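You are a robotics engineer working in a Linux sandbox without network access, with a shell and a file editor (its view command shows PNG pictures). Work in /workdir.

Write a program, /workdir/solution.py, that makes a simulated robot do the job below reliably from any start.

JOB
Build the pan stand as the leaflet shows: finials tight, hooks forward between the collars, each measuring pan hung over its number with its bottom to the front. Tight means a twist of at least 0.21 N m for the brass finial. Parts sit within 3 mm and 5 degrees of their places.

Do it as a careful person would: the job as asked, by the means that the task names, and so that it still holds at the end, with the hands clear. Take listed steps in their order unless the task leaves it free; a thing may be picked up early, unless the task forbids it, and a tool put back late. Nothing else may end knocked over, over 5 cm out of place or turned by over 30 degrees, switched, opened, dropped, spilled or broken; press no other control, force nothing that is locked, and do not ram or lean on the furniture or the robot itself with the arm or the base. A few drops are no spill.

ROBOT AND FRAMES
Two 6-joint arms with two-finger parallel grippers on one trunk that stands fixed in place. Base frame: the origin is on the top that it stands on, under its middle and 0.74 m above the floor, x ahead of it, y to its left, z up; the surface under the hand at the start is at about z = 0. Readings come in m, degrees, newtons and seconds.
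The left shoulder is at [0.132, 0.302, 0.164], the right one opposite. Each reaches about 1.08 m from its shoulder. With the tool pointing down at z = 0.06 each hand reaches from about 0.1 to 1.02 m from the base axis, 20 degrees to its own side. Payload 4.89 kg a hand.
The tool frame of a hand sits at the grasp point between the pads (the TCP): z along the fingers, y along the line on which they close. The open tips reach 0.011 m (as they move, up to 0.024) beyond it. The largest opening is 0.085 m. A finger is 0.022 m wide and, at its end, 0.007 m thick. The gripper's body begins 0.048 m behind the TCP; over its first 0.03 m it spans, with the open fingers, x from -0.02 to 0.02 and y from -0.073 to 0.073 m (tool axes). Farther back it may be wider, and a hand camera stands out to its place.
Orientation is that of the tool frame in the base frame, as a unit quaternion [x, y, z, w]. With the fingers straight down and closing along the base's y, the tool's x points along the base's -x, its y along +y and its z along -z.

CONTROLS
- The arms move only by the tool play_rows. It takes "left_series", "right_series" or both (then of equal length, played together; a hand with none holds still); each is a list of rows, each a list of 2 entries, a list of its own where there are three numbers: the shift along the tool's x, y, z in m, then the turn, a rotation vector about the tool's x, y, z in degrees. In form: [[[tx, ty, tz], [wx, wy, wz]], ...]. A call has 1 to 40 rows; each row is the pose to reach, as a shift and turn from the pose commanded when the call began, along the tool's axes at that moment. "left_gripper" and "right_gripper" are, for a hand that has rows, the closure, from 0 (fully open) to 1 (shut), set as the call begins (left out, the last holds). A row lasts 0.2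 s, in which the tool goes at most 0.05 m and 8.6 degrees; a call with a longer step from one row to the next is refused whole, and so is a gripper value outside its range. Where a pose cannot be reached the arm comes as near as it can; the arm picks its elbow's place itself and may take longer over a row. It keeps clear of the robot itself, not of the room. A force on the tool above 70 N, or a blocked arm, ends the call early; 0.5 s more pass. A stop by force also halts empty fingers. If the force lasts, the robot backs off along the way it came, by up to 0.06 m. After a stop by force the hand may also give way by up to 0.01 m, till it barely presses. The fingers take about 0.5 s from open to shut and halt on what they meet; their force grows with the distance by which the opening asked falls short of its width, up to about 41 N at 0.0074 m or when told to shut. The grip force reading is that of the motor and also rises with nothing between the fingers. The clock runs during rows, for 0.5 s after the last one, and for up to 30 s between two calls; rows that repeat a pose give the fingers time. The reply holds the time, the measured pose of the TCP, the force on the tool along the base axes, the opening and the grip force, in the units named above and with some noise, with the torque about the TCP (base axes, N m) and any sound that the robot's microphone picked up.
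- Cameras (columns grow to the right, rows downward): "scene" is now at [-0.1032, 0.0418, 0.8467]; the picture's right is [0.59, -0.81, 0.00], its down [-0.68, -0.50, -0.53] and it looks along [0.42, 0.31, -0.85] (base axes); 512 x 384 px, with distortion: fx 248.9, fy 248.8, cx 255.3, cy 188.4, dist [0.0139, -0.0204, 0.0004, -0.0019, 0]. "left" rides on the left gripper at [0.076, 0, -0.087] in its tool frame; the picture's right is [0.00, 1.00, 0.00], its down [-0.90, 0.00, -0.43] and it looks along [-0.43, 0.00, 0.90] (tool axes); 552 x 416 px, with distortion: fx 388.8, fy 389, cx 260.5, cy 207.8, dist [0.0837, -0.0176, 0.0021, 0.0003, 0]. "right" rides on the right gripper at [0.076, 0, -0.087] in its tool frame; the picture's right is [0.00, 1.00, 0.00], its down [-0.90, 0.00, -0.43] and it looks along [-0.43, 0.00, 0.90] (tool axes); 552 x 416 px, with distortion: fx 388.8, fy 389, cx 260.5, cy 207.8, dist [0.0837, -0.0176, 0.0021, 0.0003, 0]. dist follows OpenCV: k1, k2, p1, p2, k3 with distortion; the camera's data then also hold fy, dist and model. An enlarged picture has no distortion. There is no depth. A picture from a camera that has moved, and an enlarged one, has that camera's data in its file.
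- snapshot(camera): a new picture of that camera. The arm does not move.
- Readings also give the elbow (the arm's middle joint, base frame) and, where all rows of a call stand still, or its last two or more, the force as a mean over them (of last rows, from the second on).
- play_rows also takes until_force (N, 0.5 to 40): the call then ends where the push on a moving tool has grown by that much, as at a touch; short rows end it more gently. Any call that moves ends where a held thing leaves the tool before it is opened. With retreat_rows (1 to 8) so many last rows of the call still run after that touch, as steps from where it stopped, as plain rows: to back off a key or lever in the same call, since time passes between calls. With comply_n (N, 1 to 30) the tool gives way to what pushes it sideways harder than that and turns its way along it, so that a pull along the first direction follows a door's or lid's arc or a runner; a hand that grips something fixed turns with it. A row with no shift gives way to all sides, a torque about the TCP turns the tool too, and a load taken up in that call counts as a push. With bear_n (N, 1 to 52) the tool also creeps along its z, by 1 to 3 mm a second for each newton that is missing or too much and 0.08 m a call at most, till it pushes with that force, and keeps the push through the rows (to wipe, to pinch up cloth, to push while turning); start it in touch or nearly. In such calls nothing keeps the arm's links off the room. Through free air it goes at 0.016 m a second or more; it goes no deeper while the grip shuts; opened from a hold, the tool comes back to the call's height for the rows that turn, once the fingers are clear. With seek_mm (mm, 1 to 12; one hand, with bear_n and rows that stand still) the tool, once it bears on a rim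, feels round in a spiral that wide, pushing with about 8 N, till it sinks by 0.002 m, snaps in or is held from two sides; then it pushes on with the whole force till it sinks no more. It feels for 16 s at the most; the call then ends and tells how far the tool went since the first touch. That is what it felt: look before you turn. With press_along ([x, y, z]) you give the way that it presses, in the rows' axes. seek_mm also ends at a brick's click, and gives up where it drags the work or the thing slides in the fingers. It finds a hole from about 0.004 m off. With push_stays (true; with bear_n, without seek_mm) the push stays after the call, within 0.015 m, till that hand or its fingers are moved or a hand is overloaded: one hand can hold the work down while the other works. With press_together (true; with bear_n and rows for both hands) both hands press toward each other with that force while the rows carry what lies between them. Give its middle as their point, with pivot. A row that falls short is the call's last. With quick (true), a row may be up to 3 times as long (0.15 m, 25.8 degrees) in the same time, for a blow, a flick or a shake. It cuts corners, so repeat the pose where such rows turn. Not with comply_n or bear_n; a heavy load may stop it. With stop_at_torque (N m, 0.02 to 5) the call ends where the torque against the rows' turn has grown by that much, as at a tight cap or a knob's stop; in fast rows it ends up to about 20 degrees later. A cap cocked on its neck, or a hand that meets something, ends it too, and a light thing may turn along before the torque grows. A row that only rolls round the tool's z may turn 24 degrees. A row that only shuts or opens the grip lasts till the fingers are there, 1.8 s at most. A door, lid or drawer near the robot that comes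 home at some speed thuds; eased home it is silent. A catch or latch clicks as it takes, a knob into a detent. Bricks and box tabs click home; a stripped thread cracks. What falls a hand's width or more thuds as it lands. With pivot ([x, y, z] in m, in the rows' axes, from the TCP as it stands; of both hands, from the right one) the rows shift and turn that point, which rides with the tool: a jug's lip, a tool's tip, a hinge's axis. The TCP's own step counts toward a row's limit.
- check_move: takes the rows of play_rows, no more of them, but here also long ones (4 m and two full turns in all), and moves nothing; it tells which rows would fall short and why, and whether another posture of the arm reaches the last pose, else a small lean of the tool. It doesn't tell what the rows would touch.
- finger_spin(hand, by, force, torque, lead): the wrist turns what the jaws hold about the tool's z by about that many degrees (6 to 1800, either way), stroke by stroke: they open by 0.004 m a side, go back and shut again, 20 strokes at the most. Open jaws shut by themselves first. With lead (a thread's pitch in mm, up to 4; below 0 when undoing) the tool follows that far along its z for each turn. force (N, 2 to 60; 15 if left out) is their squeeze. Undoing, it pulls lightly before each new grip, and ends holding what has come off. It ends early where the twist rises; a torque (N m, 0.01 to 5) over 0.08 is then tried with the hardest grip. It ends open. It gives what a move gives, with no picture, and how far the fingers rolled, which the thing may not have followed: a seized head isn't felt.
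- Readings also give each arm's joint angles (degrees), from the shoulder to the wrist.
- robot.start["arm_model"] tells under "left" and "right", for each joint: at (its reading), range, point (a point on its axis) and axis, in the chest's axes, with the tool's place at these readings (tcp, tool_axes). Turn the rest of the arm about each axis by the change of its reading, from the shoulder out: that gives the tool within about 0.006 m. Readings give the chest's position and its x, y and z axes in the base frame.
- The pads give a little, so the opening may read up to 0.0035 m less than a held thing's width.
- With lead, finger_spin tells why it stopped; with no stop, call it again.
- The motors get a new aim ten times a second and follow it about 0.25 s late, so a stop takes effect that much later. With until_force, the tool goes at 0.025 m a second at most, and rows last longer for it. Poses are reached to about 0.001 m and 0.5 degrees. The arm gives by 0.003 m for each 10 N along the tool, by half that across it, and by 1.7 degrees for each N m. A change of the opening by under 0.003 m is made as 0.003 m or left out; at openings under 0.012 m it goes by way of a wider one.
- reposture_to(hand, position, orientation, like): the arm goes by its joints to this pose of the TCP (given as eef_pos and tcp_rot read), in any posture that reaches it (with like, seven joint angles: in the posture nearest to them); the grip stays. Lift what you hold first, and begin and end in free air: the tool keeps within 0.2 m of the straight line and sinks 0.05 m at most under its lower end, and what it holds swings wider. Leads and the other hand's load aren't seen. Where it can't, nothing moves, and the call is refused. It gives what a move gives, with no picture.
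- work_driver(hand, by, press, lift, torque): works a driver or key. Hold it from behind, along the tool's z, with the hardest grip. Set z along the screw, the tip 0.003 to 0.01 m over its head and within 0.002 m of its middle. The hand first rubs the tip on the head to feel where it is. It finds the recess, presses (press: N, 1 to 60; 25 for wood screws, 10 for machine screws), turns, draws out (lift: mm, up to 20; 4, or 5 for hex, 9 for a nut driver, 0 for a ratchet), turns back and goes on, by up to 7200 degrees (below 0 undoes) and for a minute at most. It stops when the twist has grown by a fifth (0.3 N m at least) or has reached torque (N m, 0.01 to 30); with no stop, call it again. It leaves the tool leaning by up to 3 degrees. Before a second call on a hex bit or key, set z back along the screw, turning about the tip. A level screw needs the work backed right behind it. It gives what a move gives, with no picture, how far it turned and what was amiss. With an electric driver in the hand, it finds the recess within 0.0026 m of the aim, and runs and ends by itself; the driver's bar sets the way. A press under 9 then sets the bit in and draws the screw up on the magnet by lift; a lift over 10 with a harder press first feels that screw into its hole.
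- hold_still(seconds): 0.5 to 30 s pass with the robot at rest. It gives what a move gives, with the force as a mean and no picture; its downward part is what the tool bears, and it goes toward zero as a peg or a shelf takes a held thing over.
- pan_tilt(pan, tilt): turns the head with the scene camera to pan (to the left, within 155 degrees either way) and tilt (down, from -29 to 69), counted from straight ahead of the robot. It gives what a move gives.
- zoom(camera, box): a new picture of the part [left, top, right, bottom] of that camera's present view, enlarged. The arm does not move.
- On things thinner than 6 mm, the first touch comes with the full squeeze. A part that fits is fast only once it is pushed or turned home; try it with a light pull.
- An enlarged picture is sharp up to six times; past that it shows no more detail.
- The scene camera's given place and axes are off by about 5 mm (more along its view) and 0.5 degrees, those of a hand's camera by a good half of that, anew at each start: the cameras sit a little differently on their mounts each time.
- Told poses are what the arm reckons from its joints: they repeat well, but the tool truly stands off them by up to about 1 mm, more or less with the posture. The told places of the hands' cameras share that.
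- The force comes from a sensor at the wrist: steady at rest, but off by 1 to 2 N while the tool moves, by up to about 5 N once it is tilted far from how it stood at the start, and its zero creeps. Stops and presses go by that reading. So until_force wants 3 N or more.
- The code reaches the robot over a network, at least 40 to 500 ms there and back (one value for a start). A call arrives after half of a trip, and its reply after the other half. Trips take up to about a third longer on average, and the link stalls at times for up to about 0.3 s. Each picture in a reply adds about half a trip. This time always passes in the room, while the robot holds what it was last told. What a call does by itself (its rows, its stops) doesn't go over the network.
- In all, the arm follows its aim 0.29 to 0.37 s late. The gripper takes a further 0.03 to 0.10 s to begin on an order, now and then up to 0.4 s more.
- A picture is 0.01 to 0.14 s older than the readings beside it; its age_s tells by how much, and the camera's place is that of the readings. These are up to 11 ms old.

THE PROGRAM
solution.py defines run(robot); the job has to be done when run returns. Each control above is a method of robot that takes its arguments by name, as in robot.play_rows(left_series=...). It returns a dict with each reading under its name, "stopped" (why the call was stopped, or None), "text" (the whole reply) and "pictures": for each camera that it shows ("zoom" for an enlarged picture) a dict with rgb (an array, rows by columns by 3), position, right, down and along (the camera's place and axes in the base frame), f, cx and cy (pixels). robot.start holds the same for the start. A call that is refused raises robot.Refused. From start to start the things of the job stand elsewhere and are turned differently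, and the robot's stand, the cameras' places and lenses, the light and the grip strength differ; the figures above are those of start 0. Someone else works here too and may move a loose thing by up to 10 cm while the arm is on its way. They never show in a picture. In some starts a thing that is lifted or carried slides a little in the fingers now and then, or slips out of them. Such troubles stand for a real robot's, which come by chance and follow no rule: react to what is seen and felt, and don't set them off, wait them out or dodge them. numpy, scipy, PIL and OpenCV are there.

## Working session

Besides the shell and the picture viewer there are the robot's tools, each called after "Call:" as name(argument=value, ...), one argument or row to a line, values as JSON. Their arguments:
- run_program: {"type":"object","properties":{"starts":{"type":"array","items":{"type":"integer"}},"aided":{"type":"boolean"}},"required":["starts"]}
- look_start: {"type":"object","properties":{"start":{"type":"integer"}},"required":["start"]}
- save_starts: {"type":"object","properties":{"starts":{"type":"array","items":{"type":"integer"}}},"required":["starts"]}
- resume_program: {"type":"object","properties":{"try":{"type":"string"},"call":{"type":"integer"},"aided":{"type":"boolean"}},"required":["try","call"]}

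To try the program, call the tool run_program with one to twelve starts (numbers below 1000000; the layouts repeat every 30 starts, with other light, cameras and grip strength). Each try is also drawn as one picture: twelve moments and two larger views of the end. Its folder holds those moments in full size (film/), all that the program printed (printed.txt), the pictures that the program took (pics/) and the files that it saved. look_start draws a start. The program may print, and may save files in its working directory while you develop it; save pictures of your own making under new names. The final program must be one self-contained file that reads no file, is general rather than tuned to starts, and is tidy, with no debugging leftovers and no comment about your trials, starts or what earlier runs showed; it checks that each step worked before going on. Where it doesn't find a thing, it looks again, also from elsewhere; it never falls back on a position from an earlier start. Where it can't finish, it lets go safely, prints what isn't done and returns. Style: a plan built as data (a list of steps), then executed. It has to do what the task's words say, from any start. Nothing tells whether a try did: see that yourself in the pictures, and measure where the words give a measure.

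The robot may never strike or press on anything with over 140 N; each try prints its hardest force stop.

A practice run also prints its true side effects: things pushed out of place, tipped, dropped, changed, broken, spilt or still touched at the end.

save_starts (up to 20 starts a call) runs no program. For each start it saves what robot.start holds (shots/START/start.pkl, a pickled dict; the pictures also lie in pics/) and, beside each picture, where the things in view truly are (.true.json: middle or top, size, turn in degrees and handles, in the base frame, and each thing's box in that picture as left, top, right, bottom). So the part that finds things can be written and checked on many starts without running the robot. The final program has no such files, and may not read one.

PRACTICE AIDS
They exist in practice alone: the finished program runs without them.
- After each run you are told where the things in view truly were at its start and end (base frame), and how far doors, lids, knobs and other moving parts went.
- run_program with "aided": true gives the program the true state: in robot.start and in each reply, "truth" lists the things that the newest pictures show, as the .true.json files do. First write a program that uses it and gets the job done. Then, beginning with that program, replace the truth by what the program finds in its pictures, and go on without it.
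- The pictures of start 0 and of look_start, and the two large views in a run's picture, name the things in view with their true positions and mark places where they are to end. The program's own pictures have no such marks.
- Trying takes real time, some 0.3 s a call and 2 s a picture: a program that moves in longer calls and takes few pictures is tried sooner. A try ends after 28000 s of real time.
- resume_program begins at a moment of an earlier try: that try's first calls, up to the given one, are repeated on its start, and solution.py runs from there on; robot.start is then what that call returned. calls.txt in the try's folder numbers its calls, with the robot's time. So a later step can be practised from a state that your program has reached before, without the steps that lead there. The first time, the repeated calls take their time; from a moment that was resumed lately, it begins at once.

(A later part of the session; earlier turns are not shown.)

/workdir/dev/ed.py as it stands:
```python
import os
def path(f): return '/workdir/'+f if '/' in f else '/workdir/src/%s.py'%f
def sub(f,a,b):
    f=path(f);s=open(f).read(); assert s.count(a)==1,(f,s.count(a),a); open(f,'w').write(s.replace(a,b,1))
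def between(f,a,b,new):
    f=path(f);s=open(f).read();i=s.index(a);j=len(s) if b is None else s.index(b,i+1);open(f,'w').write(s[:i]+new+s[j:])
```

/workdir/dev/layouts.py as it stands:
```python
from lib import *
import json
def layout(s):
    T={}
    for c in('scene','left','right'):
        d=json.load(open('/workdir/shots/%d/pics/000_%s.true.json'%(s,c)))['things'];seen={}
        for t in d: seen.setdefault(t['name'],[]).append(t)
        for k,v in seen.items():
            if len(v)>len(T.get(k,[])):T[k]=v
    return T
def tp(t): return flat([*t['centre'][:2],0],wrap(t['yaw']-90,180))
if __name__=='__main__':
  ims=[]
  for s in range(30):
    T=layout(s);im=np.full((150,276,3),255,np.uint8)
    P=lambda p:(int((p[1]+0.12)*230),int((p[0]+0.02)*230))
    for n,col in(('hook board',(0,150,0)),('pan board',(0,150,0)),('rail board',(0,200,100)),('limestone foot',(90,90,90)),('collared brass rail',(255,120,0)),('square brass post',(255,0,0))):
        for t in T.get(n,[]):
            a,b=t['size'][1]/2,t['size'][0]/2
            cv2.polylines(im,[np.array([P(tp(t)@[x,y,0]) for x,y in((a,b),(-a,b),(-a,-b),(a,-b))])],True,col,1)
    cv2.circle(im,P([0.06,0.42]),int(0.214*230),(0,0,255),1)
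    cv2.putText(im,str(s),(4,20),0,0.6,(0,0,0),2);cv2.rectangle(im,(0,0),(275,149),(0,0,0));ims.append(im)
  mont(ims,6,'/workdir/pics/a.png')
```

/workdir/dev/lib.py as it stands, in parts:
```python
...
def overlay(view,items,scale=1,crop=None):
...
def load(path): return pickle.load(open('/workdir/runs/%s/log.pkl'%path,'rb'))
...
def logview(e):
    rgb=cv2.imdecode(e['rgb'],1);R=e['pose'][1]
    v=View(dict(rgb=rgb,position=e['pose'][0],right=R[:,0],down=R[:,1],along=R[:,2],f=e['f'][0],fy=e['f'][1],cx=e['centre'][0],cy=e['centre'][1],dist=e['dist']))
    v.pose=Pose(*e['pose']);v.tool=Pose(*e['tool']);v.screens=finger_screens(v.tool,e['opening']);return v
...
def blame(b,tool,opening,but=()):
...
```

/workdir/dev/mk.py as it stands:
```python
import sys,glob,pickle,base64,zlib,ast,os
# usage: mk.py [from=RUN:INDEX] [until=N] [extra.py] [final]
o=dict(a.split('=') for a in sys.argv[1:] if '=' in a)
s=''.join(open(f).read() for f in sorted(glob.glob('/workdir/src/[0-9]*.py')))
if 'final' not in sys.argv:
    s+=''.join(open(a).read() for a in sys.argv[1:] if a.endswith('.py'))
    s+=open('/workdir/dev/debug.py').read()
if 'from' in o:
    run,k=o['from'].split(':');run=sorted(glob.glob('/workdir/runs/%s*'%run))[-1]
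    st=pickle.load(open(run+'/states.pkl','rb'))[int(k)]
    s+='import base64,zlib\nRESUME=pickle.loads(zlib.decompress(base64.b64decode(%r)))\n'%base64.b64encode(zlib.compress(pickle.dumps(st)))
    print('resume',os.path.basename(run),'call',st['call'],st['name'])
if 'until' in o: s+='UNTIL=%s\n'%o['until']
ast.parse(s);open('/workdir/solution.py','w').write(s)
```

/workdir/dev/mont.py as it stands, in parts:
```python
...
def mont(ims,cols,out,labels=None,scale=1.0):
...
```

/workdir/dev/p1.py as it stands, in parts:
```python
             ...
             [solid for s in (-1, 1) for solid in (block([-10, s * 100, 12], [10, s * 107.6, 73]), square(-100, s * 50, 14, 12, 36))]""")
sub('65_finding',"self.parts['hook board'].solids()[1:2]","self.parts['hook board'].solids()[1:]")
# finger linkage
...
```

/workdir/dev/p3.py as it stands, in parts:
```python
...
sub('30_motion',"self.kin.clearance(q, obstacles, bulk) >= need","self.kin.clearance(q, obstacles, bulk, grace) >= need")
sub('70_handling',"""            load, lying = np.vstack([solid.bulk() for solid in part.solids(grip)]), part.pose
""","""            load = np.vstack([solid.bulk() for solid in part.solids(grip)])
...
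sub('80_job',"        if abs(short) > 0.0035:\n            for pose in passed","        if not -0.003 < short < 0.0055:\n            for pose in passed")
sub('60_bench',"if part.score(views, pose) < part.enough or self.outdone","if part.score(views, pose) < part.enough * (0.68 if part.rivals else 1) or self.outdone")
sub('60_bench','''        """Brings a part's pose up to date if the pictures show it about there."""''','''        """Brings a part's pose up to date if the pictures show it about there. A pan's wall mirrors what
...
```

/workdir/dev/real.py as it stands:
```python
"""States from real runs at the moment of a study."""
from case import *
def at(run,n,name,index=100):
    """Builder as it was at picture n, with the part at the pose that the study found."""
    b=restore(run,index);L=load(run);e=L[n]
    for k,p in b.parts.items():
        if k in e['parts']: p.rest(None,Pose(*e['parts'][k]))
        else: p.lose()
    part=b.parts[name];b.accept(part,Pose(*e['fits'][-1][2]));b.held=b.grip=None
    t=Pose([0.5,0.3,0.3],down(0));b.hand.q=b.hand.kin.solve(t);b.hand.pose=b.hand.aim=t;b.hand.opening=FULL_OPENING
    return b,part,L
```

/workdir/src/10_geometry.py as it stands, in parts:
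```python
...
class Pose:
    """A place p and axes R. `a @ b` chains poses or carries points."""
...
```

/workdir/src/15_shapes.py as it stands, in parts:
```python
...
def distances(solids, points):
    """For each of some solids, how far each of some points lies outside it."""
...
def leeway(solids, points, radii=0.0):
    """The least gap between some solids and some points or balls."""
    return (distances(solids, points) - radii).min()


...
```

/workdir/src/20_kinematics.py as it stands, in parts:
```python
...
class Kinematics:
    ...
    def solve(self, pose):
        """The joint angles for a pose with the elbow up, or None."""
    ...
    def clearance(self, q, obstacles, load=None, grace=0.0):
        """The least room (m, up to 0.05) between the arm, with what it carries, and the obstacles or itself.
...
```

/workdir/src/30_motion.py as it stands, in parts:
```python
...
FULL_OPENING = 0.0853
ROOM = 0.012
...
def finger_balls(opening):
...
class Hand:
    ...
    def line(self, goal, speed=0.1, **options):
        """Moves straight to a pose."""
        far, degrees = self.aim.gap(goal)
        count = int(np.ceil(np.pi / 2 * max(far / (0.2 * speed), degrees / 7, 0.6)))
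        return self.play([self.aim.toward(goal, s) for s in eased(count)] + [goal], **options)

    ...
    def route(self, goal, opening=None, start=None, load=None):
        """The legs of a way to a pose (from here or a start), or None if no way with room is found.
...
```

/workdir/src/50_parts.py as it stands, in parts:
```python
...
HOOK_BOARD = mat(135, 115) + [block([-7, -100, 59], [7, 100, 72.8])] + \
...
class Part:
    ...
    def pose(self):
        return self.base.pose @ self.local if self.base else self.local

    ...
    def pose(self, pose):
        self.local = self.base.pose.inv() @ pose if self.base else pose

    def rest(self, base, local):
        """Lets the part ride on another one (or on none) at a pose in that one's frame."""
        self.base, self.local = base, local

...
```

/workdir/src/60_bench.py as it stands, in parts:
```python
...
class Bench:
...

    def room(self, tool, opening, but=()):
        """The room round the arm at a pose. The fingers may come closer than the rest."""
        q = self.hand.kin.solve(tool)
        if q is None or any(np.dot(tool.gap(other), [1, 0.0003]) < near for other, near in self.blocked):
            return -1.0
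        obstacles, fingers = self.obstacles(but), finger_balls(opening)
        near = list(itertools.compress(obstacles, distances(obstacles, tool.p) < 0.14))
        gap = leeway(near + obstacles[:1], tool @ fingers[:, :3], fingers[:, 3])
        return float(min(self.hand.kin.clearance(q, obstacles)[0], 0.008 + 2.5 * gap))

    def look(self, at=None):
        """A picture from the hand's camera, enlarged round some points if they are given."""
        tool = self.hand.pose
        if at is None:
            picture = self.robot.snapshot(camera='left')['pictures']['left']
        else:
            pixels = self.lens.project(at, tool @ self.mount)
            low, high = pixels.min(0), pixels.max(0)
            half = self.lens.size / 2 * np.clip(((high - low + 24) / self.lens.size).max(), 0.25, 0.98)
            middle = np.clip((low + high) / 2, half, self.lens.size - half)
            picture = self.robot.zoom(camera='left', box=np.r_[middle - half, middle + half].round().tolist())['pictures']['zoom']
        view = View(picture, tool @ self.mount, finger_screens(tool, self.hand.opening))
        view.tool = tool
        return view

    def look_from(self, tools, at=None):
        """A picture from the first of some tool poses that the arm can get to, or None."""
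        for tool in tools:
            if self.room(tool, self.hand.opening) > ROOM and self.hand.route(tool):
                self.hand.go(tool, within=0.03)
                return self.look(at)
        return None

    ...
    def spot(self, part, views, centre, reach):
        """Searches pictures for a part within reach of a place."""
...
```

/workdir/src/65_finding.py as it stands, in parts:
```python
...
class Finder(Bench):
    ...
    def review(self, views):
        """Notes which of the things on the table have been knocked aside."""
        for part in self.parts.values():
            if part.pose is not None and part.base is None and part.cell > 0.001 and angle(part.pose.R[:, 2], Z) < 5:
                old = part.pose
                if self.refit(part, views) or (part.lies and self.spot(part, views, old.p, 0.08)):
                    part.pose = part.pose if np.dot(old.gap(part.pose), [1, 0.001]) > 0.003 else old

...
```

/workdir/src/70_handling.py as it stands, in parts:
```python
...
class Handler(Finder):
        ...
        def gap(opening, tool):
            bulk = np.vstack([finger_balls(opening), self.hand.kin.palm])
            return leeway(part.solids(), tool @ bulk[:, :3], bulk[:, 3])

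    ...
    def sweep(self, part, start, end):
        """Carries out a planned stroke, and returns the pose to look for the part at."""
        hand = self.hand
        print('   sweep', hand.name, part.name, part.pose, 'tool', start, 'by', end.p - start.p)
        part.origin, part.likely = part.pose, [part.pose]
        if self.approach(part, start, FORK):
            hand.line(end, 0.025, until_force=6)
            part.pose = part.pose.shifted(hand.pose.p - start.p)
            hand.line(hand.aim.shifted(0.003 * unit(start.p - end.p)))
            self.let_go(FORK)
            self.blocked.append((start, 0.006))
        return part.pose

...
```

View /workdir/pics/a.png

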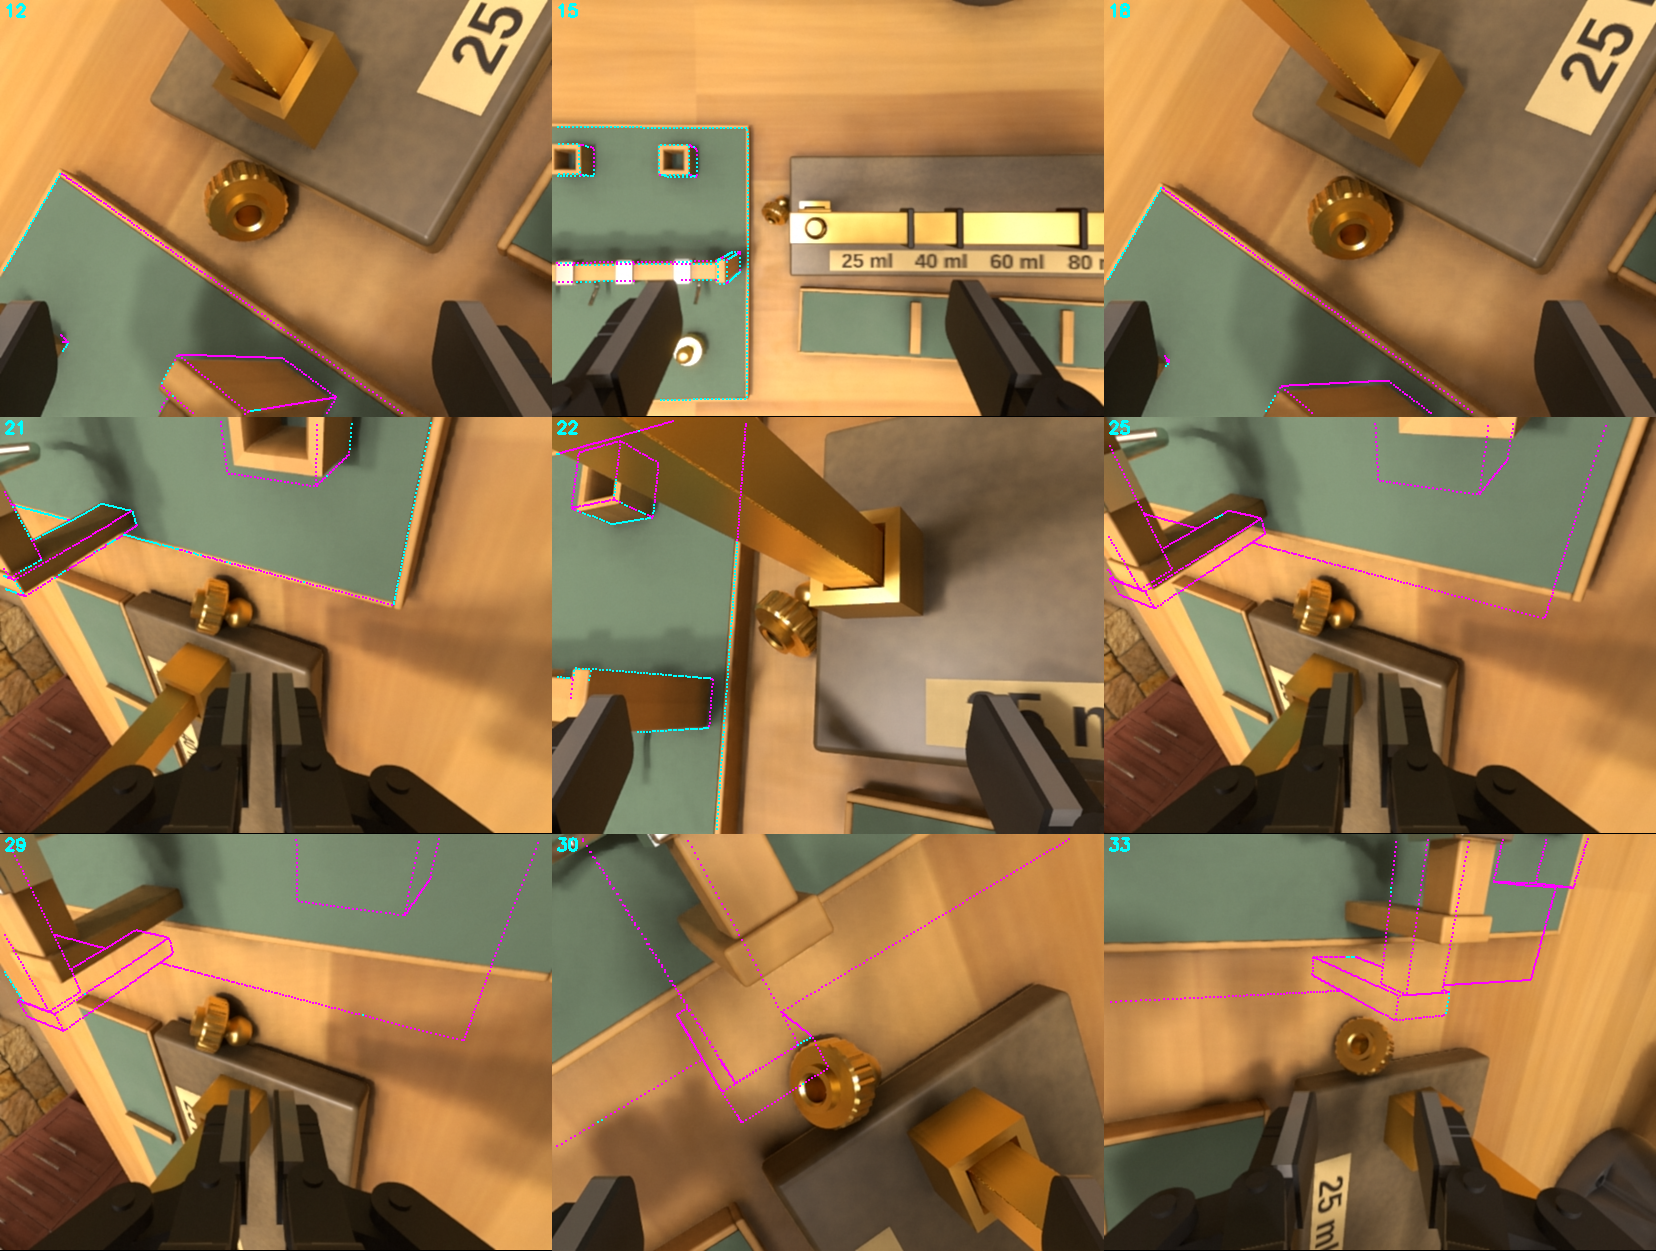

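```bash
cd /workdir/dev; python3 - <<'E'
from real import *
b,part,L=at('041_start184',92,'finial 1')
L=load('042_start184');ims=[];lab=[]
for n in range(21,31):
    v=logview(L[n]);print(n,v.tool,np.round(v.tool.R[:,2],2),round(L[n]['opening'],3),blame(b,v.tool,L[n]['opening']))
for n in (23,24,26,27,28,31):
    v=logview(L[n]);ims.append(overlay(v,[(HOOK_BOARD,Pose(*L[n]['parts']['hook board']))]));lab.append(str(n))
mont(ims,3,'/workdir/pics/a.png',lab)
E
sed -n 36,66p ../runs/042_start184/calls.txt | cut -c1-200
```

```text
21 [275.6 187.2  78.7] mm [ -85.22   16.67 -148.7 ] deg [ 0.5   0.29 -0.82] 0.007 
22 [400.9 246.   74. ] mm [ 163.72  -31.92 -146.51] deg [-0.58 -0.41 -0.71] 0.085 rail 21
23 [422.8 209.7  64. ] mm [ 179.46  -55.44 -179.72] deg [-0.82  0.   -0.57] 0.085 
24 [353.6 151.2  72. ] mm [137.22 -36.78 147.18] deg [-0.    0.74 -0.67] 0.085 hook 3 22, hook board 25
25 [291.7 187.6  77.8] mm [ -85.4    16.37 -148.76] deg [ 0.5   0.28 -0.82] 0.008 
26 [406.7 245.7  73.2] mm [ 163.57  -31.91 -146.44] deg [-0.58 -0.41 -0.71] 0.085 rail 26
27 [429.6 209.6  62.9] mm [ 179.55  -55.44 -179.63] deg [-0.82  0.   -0.57] 0.085 
28 [359.4 150.1  70.8] mm [137.18 -36.58 147.11] deg [ 0.    0.74 -0.67] 0.085 hook 3 18, hook board 21
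29 [298.8 187.5  77.8] mm [ -85.42   16.56 -148.74] deg [ 0.5   0.28 -0.82] 0.008 
30 [399.  197.2  88.5] mm [-113.97   -4.81  157.64] deg [-0.38  0.08 -0.92] 0.085 post 1 14
36 94.8 s play_rows
37 95.0 s snapshot
38 97.5 s play_rows
39 97.6 s snapshot
40 100.1 s play_rows
41 100.2 s snapshot
42 102.8 s play_rows
43 102.9 s snapshot
44 105.6 s play_rows
45 105.7 s snapshot
46 114.1 s play_rows
47 114.2 s snapshot
48 117.0 s play_rows
49 119.5 s play_rows
50 121.0 s play_rows
51 122.4 s play_rows
52 124.6 s play_rows
53 126.7 s play_rows
54 128.2 s play_rows
55 130.2 s play_rows
56 131.5 s play_rows
57 133.8 s play_rows
58 135.4 s play_rows
59 138.0 s play_rows
60 143.5 s play_rows
61 143.6 s snapshot
62 145.3 s play_rows
63 145.4 s snapshot
64 146.8 s play_rows
65 149.2 s play_rows
66 150.8 s play_rows
```

View /workdir/pics/a.png

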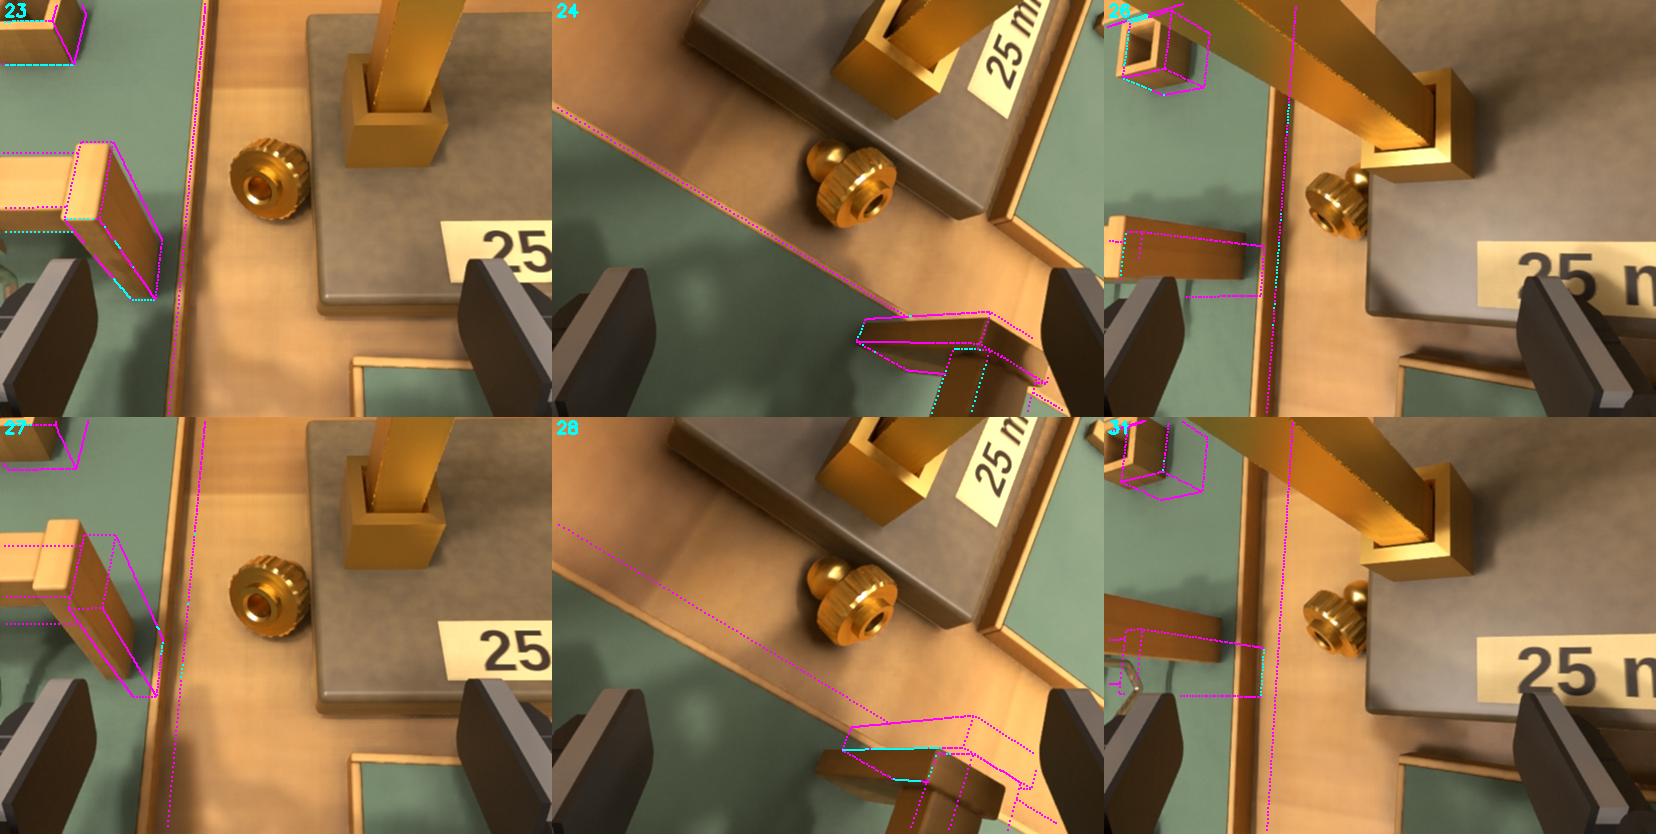

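```bash
cd /workdir/dev; python3 - <<'E'
from ed import *
between('60_bench','    def room(self, tool','    def look(self','''    def finger_room(self, tool, opening, but=()):
        """The gap round the fingers at a pose."""
        obstacles, fingers = self.obstacles(but), finger_balls(opening)
        near = list(itertools.compress(obstacles, distances(obstacles, tool.p) < 0.14))
        return leeway(near + obstacles[:1], tool @ fingers[:, :3], fingers[:, 3])

    def room(self, tool, opening, but=()):
        """The room round the arm at a pose. The fingers may come closer than the rest."""
        q = self.hand.kin.solve(tool)
        if q is None or any(np.dot(tool.gap(other), [1, 0.0003]) < near for other, near in self.blocked):
            return -1.0
        return float(min(self.hand.kin.clearance(q, self.obstacles(but))[0], 0.008 + 2.5 * self.finger_room(tool, opening, but)))

''')
sub('60_bench','''that the arm can get to, or None."""
        for tool in tools:
            if self.room(tool, self.hand.opening) > ROOM and self.hand.route(tool):
''','''that the arm can get to, with the fingers free to move, or None."""
        for tool in tools:
            if self.room(tool, self.hand.opening) > ROOM and self.hand.route(tool) \\
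                    and all(self.finger_room(tool, opening) > 0.005 for opening in (0, 0.03, 0.06, FULL_OPENING)):
''')
sub('60_bench','''and self.hand.route(tool) \\
                    and all(self.finger_room(tool, opening) > 0.005 for opening in (0, 0.03, 0.06, FULL_OPENING)):''','''\\
                    and all(self.finger_room(tool, opening) > 0.005 for opening in (0, 0.03, 0.06, FULL_OPENING)) \\
                    and self.hand.route(tool):''')
sub('65_finding','(part.lies and self.spot(part, views, old.p, 0.08))','self.spot(part, views, old.p, 0.08 if part.lies else 0.04)')
sub('70_handling','''            hand.line(end, 0.025, until_force=6)
''','''            hand.line(end, 0.025, until_force=10)
            print('   swept', hand.pose.p - start.p, hand.force, hand.torque)
''')
E
sed -i "s/\\\\|^   short/\\\\|^   short/" rec.sh; python3 mk.py from=041_start182:100 until=22
```

```text
resume 041_start182 call 347 slip
```

Call:
resume_program(
  try="041_start182",
  call=347,
)

```text
start 182: the program ran to its end; ended at 1228 s after 96 calls; force stops 0; side effects: none; picture: runs/043_start182/film.png
truly, at the start (base frame, m): limestone foot middle [0.281, 0.524, 0.024], turned 97.0 degrees; square brass post middle [0.287, 0.134, 0.123], turned 90.0 degrees; square brass post middle [0.286, 0.234, 0.123], turned 90.0 degrees; collared brass rail middle [0.47, 0.52, 0.025], turned 90.0 degrees; saddle hook middle [0.401, 0.112, 0.049], turned 90.0 degrees; saddle hook middle [0.401, 0.16, 0.049], turned 90.0 degrees; saddle hook middle [0.401, 0.208, 0.049], turned 90.0 degrees; saddle hook middle [0.4, 0.256, 0.049], turned 90.0 degrees; tiny measuring pan middle [0.298, 0.8, 0.024], turned -90.0 degrees; small measuring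 pan middle [0.456, 0.9, 0.026], turned -90.0 degrees; medium measuring pan middle [0.298, 0.9, 0.028], turned -90.0 degrees; large measuring pan middle [0.456, 0.8, 0.029], turned -90.0 degrees; brass finial middle [0.493, 0.146, 0.027], turned 14.0 degrees; brass finial middle [0.481, 0.235, 0.027], turned 90.0 degrees; pan board middle [0.375, 0.85, 0.006], turned 90.0 degrees; hook board middle [0.386, 0.184, 0.037], turned 90.0 degrees
truly, at the end (base frame, m): limestone foot middle [0.335, 0.535, 0.024], turned 99.0 degrees; square brass post middle [0.31, 0.693, 0.132], turned 97.0 degrees; square brass post middle [0.36, 0.377, 0.132], turned 98.0 degrees; collared brass rail middle [0.335, 0.534, 0.228], turned 99.0 degrees; saddle hook middle [0.333, 0.644, 0.212], turned 99.0 degrees; saddle hook middle [0.344, 0.572, 0.212], turned 99.0 degrees; saddle hook middle [0.355, 0.503, 0.212], turned 100.0 degrees; saddle hook middle [0.367, 0.43, 0.212], turned 98.0 degrees; tiny measuring pan middle [0.298, 0.8, 0.024], turned -90.0 degrees; medium measuring pan middle [0.298, 0.9, 0.028], turned -90.0 degrees; large measuring pan middle [0.456, 0.8, 0.029], turned -90.0 degrees; brass finial middle [0.361, 0.377, 0.25], turned -16.0 degrees; brass finial middle [0.31, 0.693, 0.25], turned 67.0 degrees; pan board middle [0.375, 0.85, 0.006], turned 90.0 degrees; pan stand leaflet middle [0.03, 0.807, 0.133], turned 99.0 degrees; rail board middle [0.47, 0.52, 0.009], turned 90.0 degrees
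hook 4 |    refit hook 1 [31] 0.48  [ 0.3 -0.8 -1.3] mm [ 0.47  0.78 -0.41] deg
END clock 1228 real 208 calls 443 pics 32
```

```bash
cd /workdir/dev; ./rec.sh 043 10 | cut -c1-200; cat dryall.sh; (python3 dry.py 0 4 8 12 16 20 24 28 > /tmp/f1.txt 2>&1 &); timeout 500 python3 dry.py 1 2 5 11 13 17 23 26 > /tmp/f2.txt 2>&1; sleep 10; cat /tmp/f1.txt /tmp/f2.txt | cut -c1-230
```

```text
--- 043_start182
  ch (389 393)20.6 (370 175)6.9 (369 112)5.7 |
 study hook 1 [389 393 34] v12 0.50 up[ 0.51 0.41 -0.76] [387 385 54]
 move left hook 1 [401 408 47][-104 -54 161] to [490 -18 6][90 0. 90]
 study hook 1 [387 385 54] v16 0.49 up[ 0.46 0.38 -0.81] [385 382 54]
 move left hook 1 [399 384 52][ 22 30 -154] to [480 -18 4][ 91 2 144]
 study hook 1 [466 -6 23] v20 0.63 up[-0.04 1. 0.02] [446 -11 6]
 move left hook 1 [478 -21 26][ 178 -43 -177] to [386 160 75 ][-179 0. 0. ]
#!/bin/bash
cd /workdir/dev; export OMP_NUM_THREADS=1 OPENBLAS_NUM_THREADS=1
L=(${@:-$(seq 0 29)}); n=${#L[@]}; h=$(((n+1)/2))
python3 dry.py ${L[@]:0:$h} > /tmp/d1.txt 2>&1 & python3 dry.py ${L[@]:$h} > /tmp/d2.txt 2>&1; wait; cat /tmp/d1.txt /tmp/d2.txt
0 12s rows 3489 worst 13 finial 1 move [75. -3.] 0 takes 16 [] board [0.005 3.   ] edge {'post': 180, 'rail': 105, 'fini': 84, 'hook': 39, 'm': 117} high {'post': np.int64(165), 'rail': np.int64(37), 'fini': np.int64(65), 'hook': 
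4 17s rows 3761 worst 14 post 2 move [ 60. -24.] -2 takes 16 ['Lrail', 'Lfinial 2'] board [0. 0.] edge {'rail': 129, 'post': 189, 'fini': 76, 'hook': 46, 'm': 124} high {'rail': np.int64(37), 'post': np.int64(160), 'fini': np.int6
8 17s rows 3912 worst 13 hook 4 move [90. -0.] -1 takes 17 ['Lrail', 'Lfinial 2'] board [0.03 0.  ] edge {'rail': 112, 'post': 179, 'fini': 78, 'hook': 33, 'm': 111} high {'rail': np.int64(37), 'post': np.int64(164), 'fini': np.in
12 15s rows 3583 worst 9 finial 2 move [60. -0.] 10 takes 16 ['Lfinial 2'] board [ 0.015 21.   ] edge {'post': 211, 'rail': 122, 'fini': 80, 'hook': 61, 'm': 135} high {'post': np.int64(158), 'rail': np.int64(37), 'fini': np.int64
16 18s rows 3551 worst 12 finial 2 move [60. -3.] 9 takes 16 ['Lfinial 2'] board [0. 0.] edge {'post': 210, 'rail': 77, 'fini': 50, 'hook': 76, 'm': 124} high {'post': np.int64(160), 'rail': np.int64(40), 'fini': np.int64(67), 'ho
20 28s rows 4065 worst 10 80 ml pan move [90. 12.] -5 takes 16 ['Lrail', 'Lfinial 2', 'L80 ml pan'] board [0.025 3.   ] edge {'rail': 103, 'post': 183, 'fini': 58, 'hook': 51, 'm': 99} high {'rail': np.int64(37), 'post': np.int64(
24 12s rows 3391 worst 14 post 2 move [60.  0.] -2 takes 15 [] board [0. 0.] edge {'post': 176, 'rail': 91, 'fini': 63, 'hook': 33, 'm': 111} high {'post': np.int64(164), 'rail': np.int64(37), 'fini': np.int64(65), 'hook': np.int6
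28 14s rows 3529 worst 13 finial 2 move [ 60. -30.] -2 takes 16 ['Lfinial 2'] board [0. 0.] edge {'post': 183, 'rail': 60, 'fini': 70, 'hook': 41, 'm': 118} high {'post': np.int64(160), 'rail': np.int64(44), 'fini': np.int64(65), 
1 17s rows 3723 worst 13 hook 1 move [60.  0.] 8 takes 15 ['Lrail', 'Lfinial 2'] board [0. 0.] edge {'rail': 103, 'post': 203, 'fini': 48, 'hook': 48, 'm': 123} high {'rail': np.int64(37), 'post': np.int64(158), 'fini': np.int64(6
2 15s rows 3539 worst 13 hook 1 move [60.  3.] 9 takes 15 ['Lfinial 2'] board [0. 0.] edge {'post': 211, 'rail': 114, 'fini': 81, 'hook': 59, 'm': 111} high {'post': np.int64(159), 'rail': np.int64(37), 'fini': np.int64(67), 'hook
/workdir/src/70_handling.py:317: UserWarning: Gimbal lock detected. Setting third angle to zero since it is not possible to uniquely determine all angles.
  return lambda: action(part, *plan)
5 16s rows 3732 worst 12 finial 1 move [75. -6.] 2 takes 15 ['Lrail', 'Lfinial 2'] board [0. 0.] edge {'rail': 120, 'post': 190, 'fini': 80, 'hook': 46, 'm': 111} high {'rail': np.int64(51), 'post': np.int64(163), 'fini': np.int64
11 21s rows 3634 worst 13 hook 4 move [ 30. -21.] 10 takes 14 ['Lrail', 'Lfinial 2'] board [0. 0.] edge {'rail': 76, 'post': 207, 'fini': 57, 'hook': 79, 'm': 124} high {'rail': np.int64(37), 'post': np.int64(158), 'fini': np.int6
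13 20s rows 3642 worst 12 80 ml pan move [60.  3.] 7 takes 16 ['Lfinial 2'] board [ 0.005 12.   ] edge {'post': 189, 'rail': 120, 'fini': 82, 'hook': 90, 'm': 144} high {'post': np.int64(168), 'rail': np.int64(37), 'fini': np.int6
17 15s rows 3523 worst 13 finial 1 move [68. 33.] 7 takes 15 ['Lfinial 2'] board [0. 0.] edge {'post': 207, 'rail': 57, 'fini': 79, 'hook': 50, 'm': 125} high {'post': np.int64(163), 'rail': np.int64(44), 'fini': np.int64(67), 'ho
23 15s rows 3591 worst 10 rail move [90.  0.] 0 takes 16 ['Lfinial 2'] board [0. 0.] edge {'post': 178, 'rail': 57, 'fini': 81, 'hook': 35, 'm': 114} high {'post': np.int64(163), 'rail': np.int64(52), 'fini': np.int64(65), 'hook':
26 15s rows 3554 worst 12 hook 3 move [90.  6.] 11 takes 15 ['Lfinial 2'] board [0. 0.] edge {'post': 204, 'rail': 101, 'fini': 54, 'hook': 57, 'm': 130} high {'post': np.int64(165), 'rail': np.int64(37), 'fini': np.int64(62), 'ho
```

```bash
cd /workdir; ls; ls dev | head -80; wc -l src/*; cat dev/mk.py
```

```text
dev
pics
runs
shots
solution.py
src
start0
base0.py
base1.py
cam.py
case.py
clear.py
debug.py
dropstat.py
dry.py
dryall.sh
e1.py
e2.py
e3.py
e4.py
e5.py
ed.py
explore1.py
fall.py
kin.py
layouts.py
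lib.py
mk.py
mont.py
notes.sh
p1.py
p2.py
p3.py
p4.py
pairs.py
real.py
rec.sh
show.py
src_bak1
src_bak2
src_bak3
src_bak4
src_bak5
src_bak6
src_bak7
t.py
t2.py
t5.py
t6.py
t7.py
t8.py
t_fine.py
t_prec.py
t_survey.py
v1.py
v10.py
v11.py
v12.py
v13.py
v14.py
v2.py
v20.py
v3.py
v30.py
v31.py
v32.py
v33.py
v34.py
v35.py
v36.py
v4.py
v40.py
v41.py
v42.py
v43.py
v44.py
v45.py
v46.py
v5.py
v50.py
v51.py
v52.py
v6.py
v60.py
v61.py
v62.py
v63.py
   105 src/10_geometry.py
   124 src/15_shapes.py
   109 src/20_kinematics.py
   170 src/30_motion.py
   226 src/40_vision.py
   139 src/50_parts.py
   204 src/60_bench.py
   139 src/65_finding.py
   452 src/70_handling.py
   420 src/80_job.py
  2088 total
import sys,glob,pickle,base64,zlib,ast,os
# usage: mk.py [from=RUN:INDEX] [until=N] [extra.py] [final]
o=dict(a.split('=') for a in sys.argv[1:] if '=' in a)
s=''.join(open(f).read() for f in sorted(glob.glob('/workdir/src/[0-9]*.py')))
if 'final' not in sys.argv:
    s+=''.join(open(a).read() for a in sys.argv[1:] if a.endswith('.py'))
    s+=open('/workdir/dev/debug.py').read()
if 'from' in o:
    run,k=o['from'].split(':');run=sorted(glob.glob('/workdir/runs/%s*'%run))[-1]
    st=pickle.load(open(run+'/states.pkl','rb'))[int(k)]
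    s+='import base64,zlib\nRESUME=pickle.loads(zlib.decompress(base64.b64decode(%r)))\n'%base64.b64encode(zlib.compress(pickle.dumps(st)))
    print('resume',os.path.basename(run),'call',st['call'],st['name'])
if 'until' in o: s+='UNTIL=%s\n'%o['until']
ast.parse(s);open('/workdir/solution.py','w').write(s)
```

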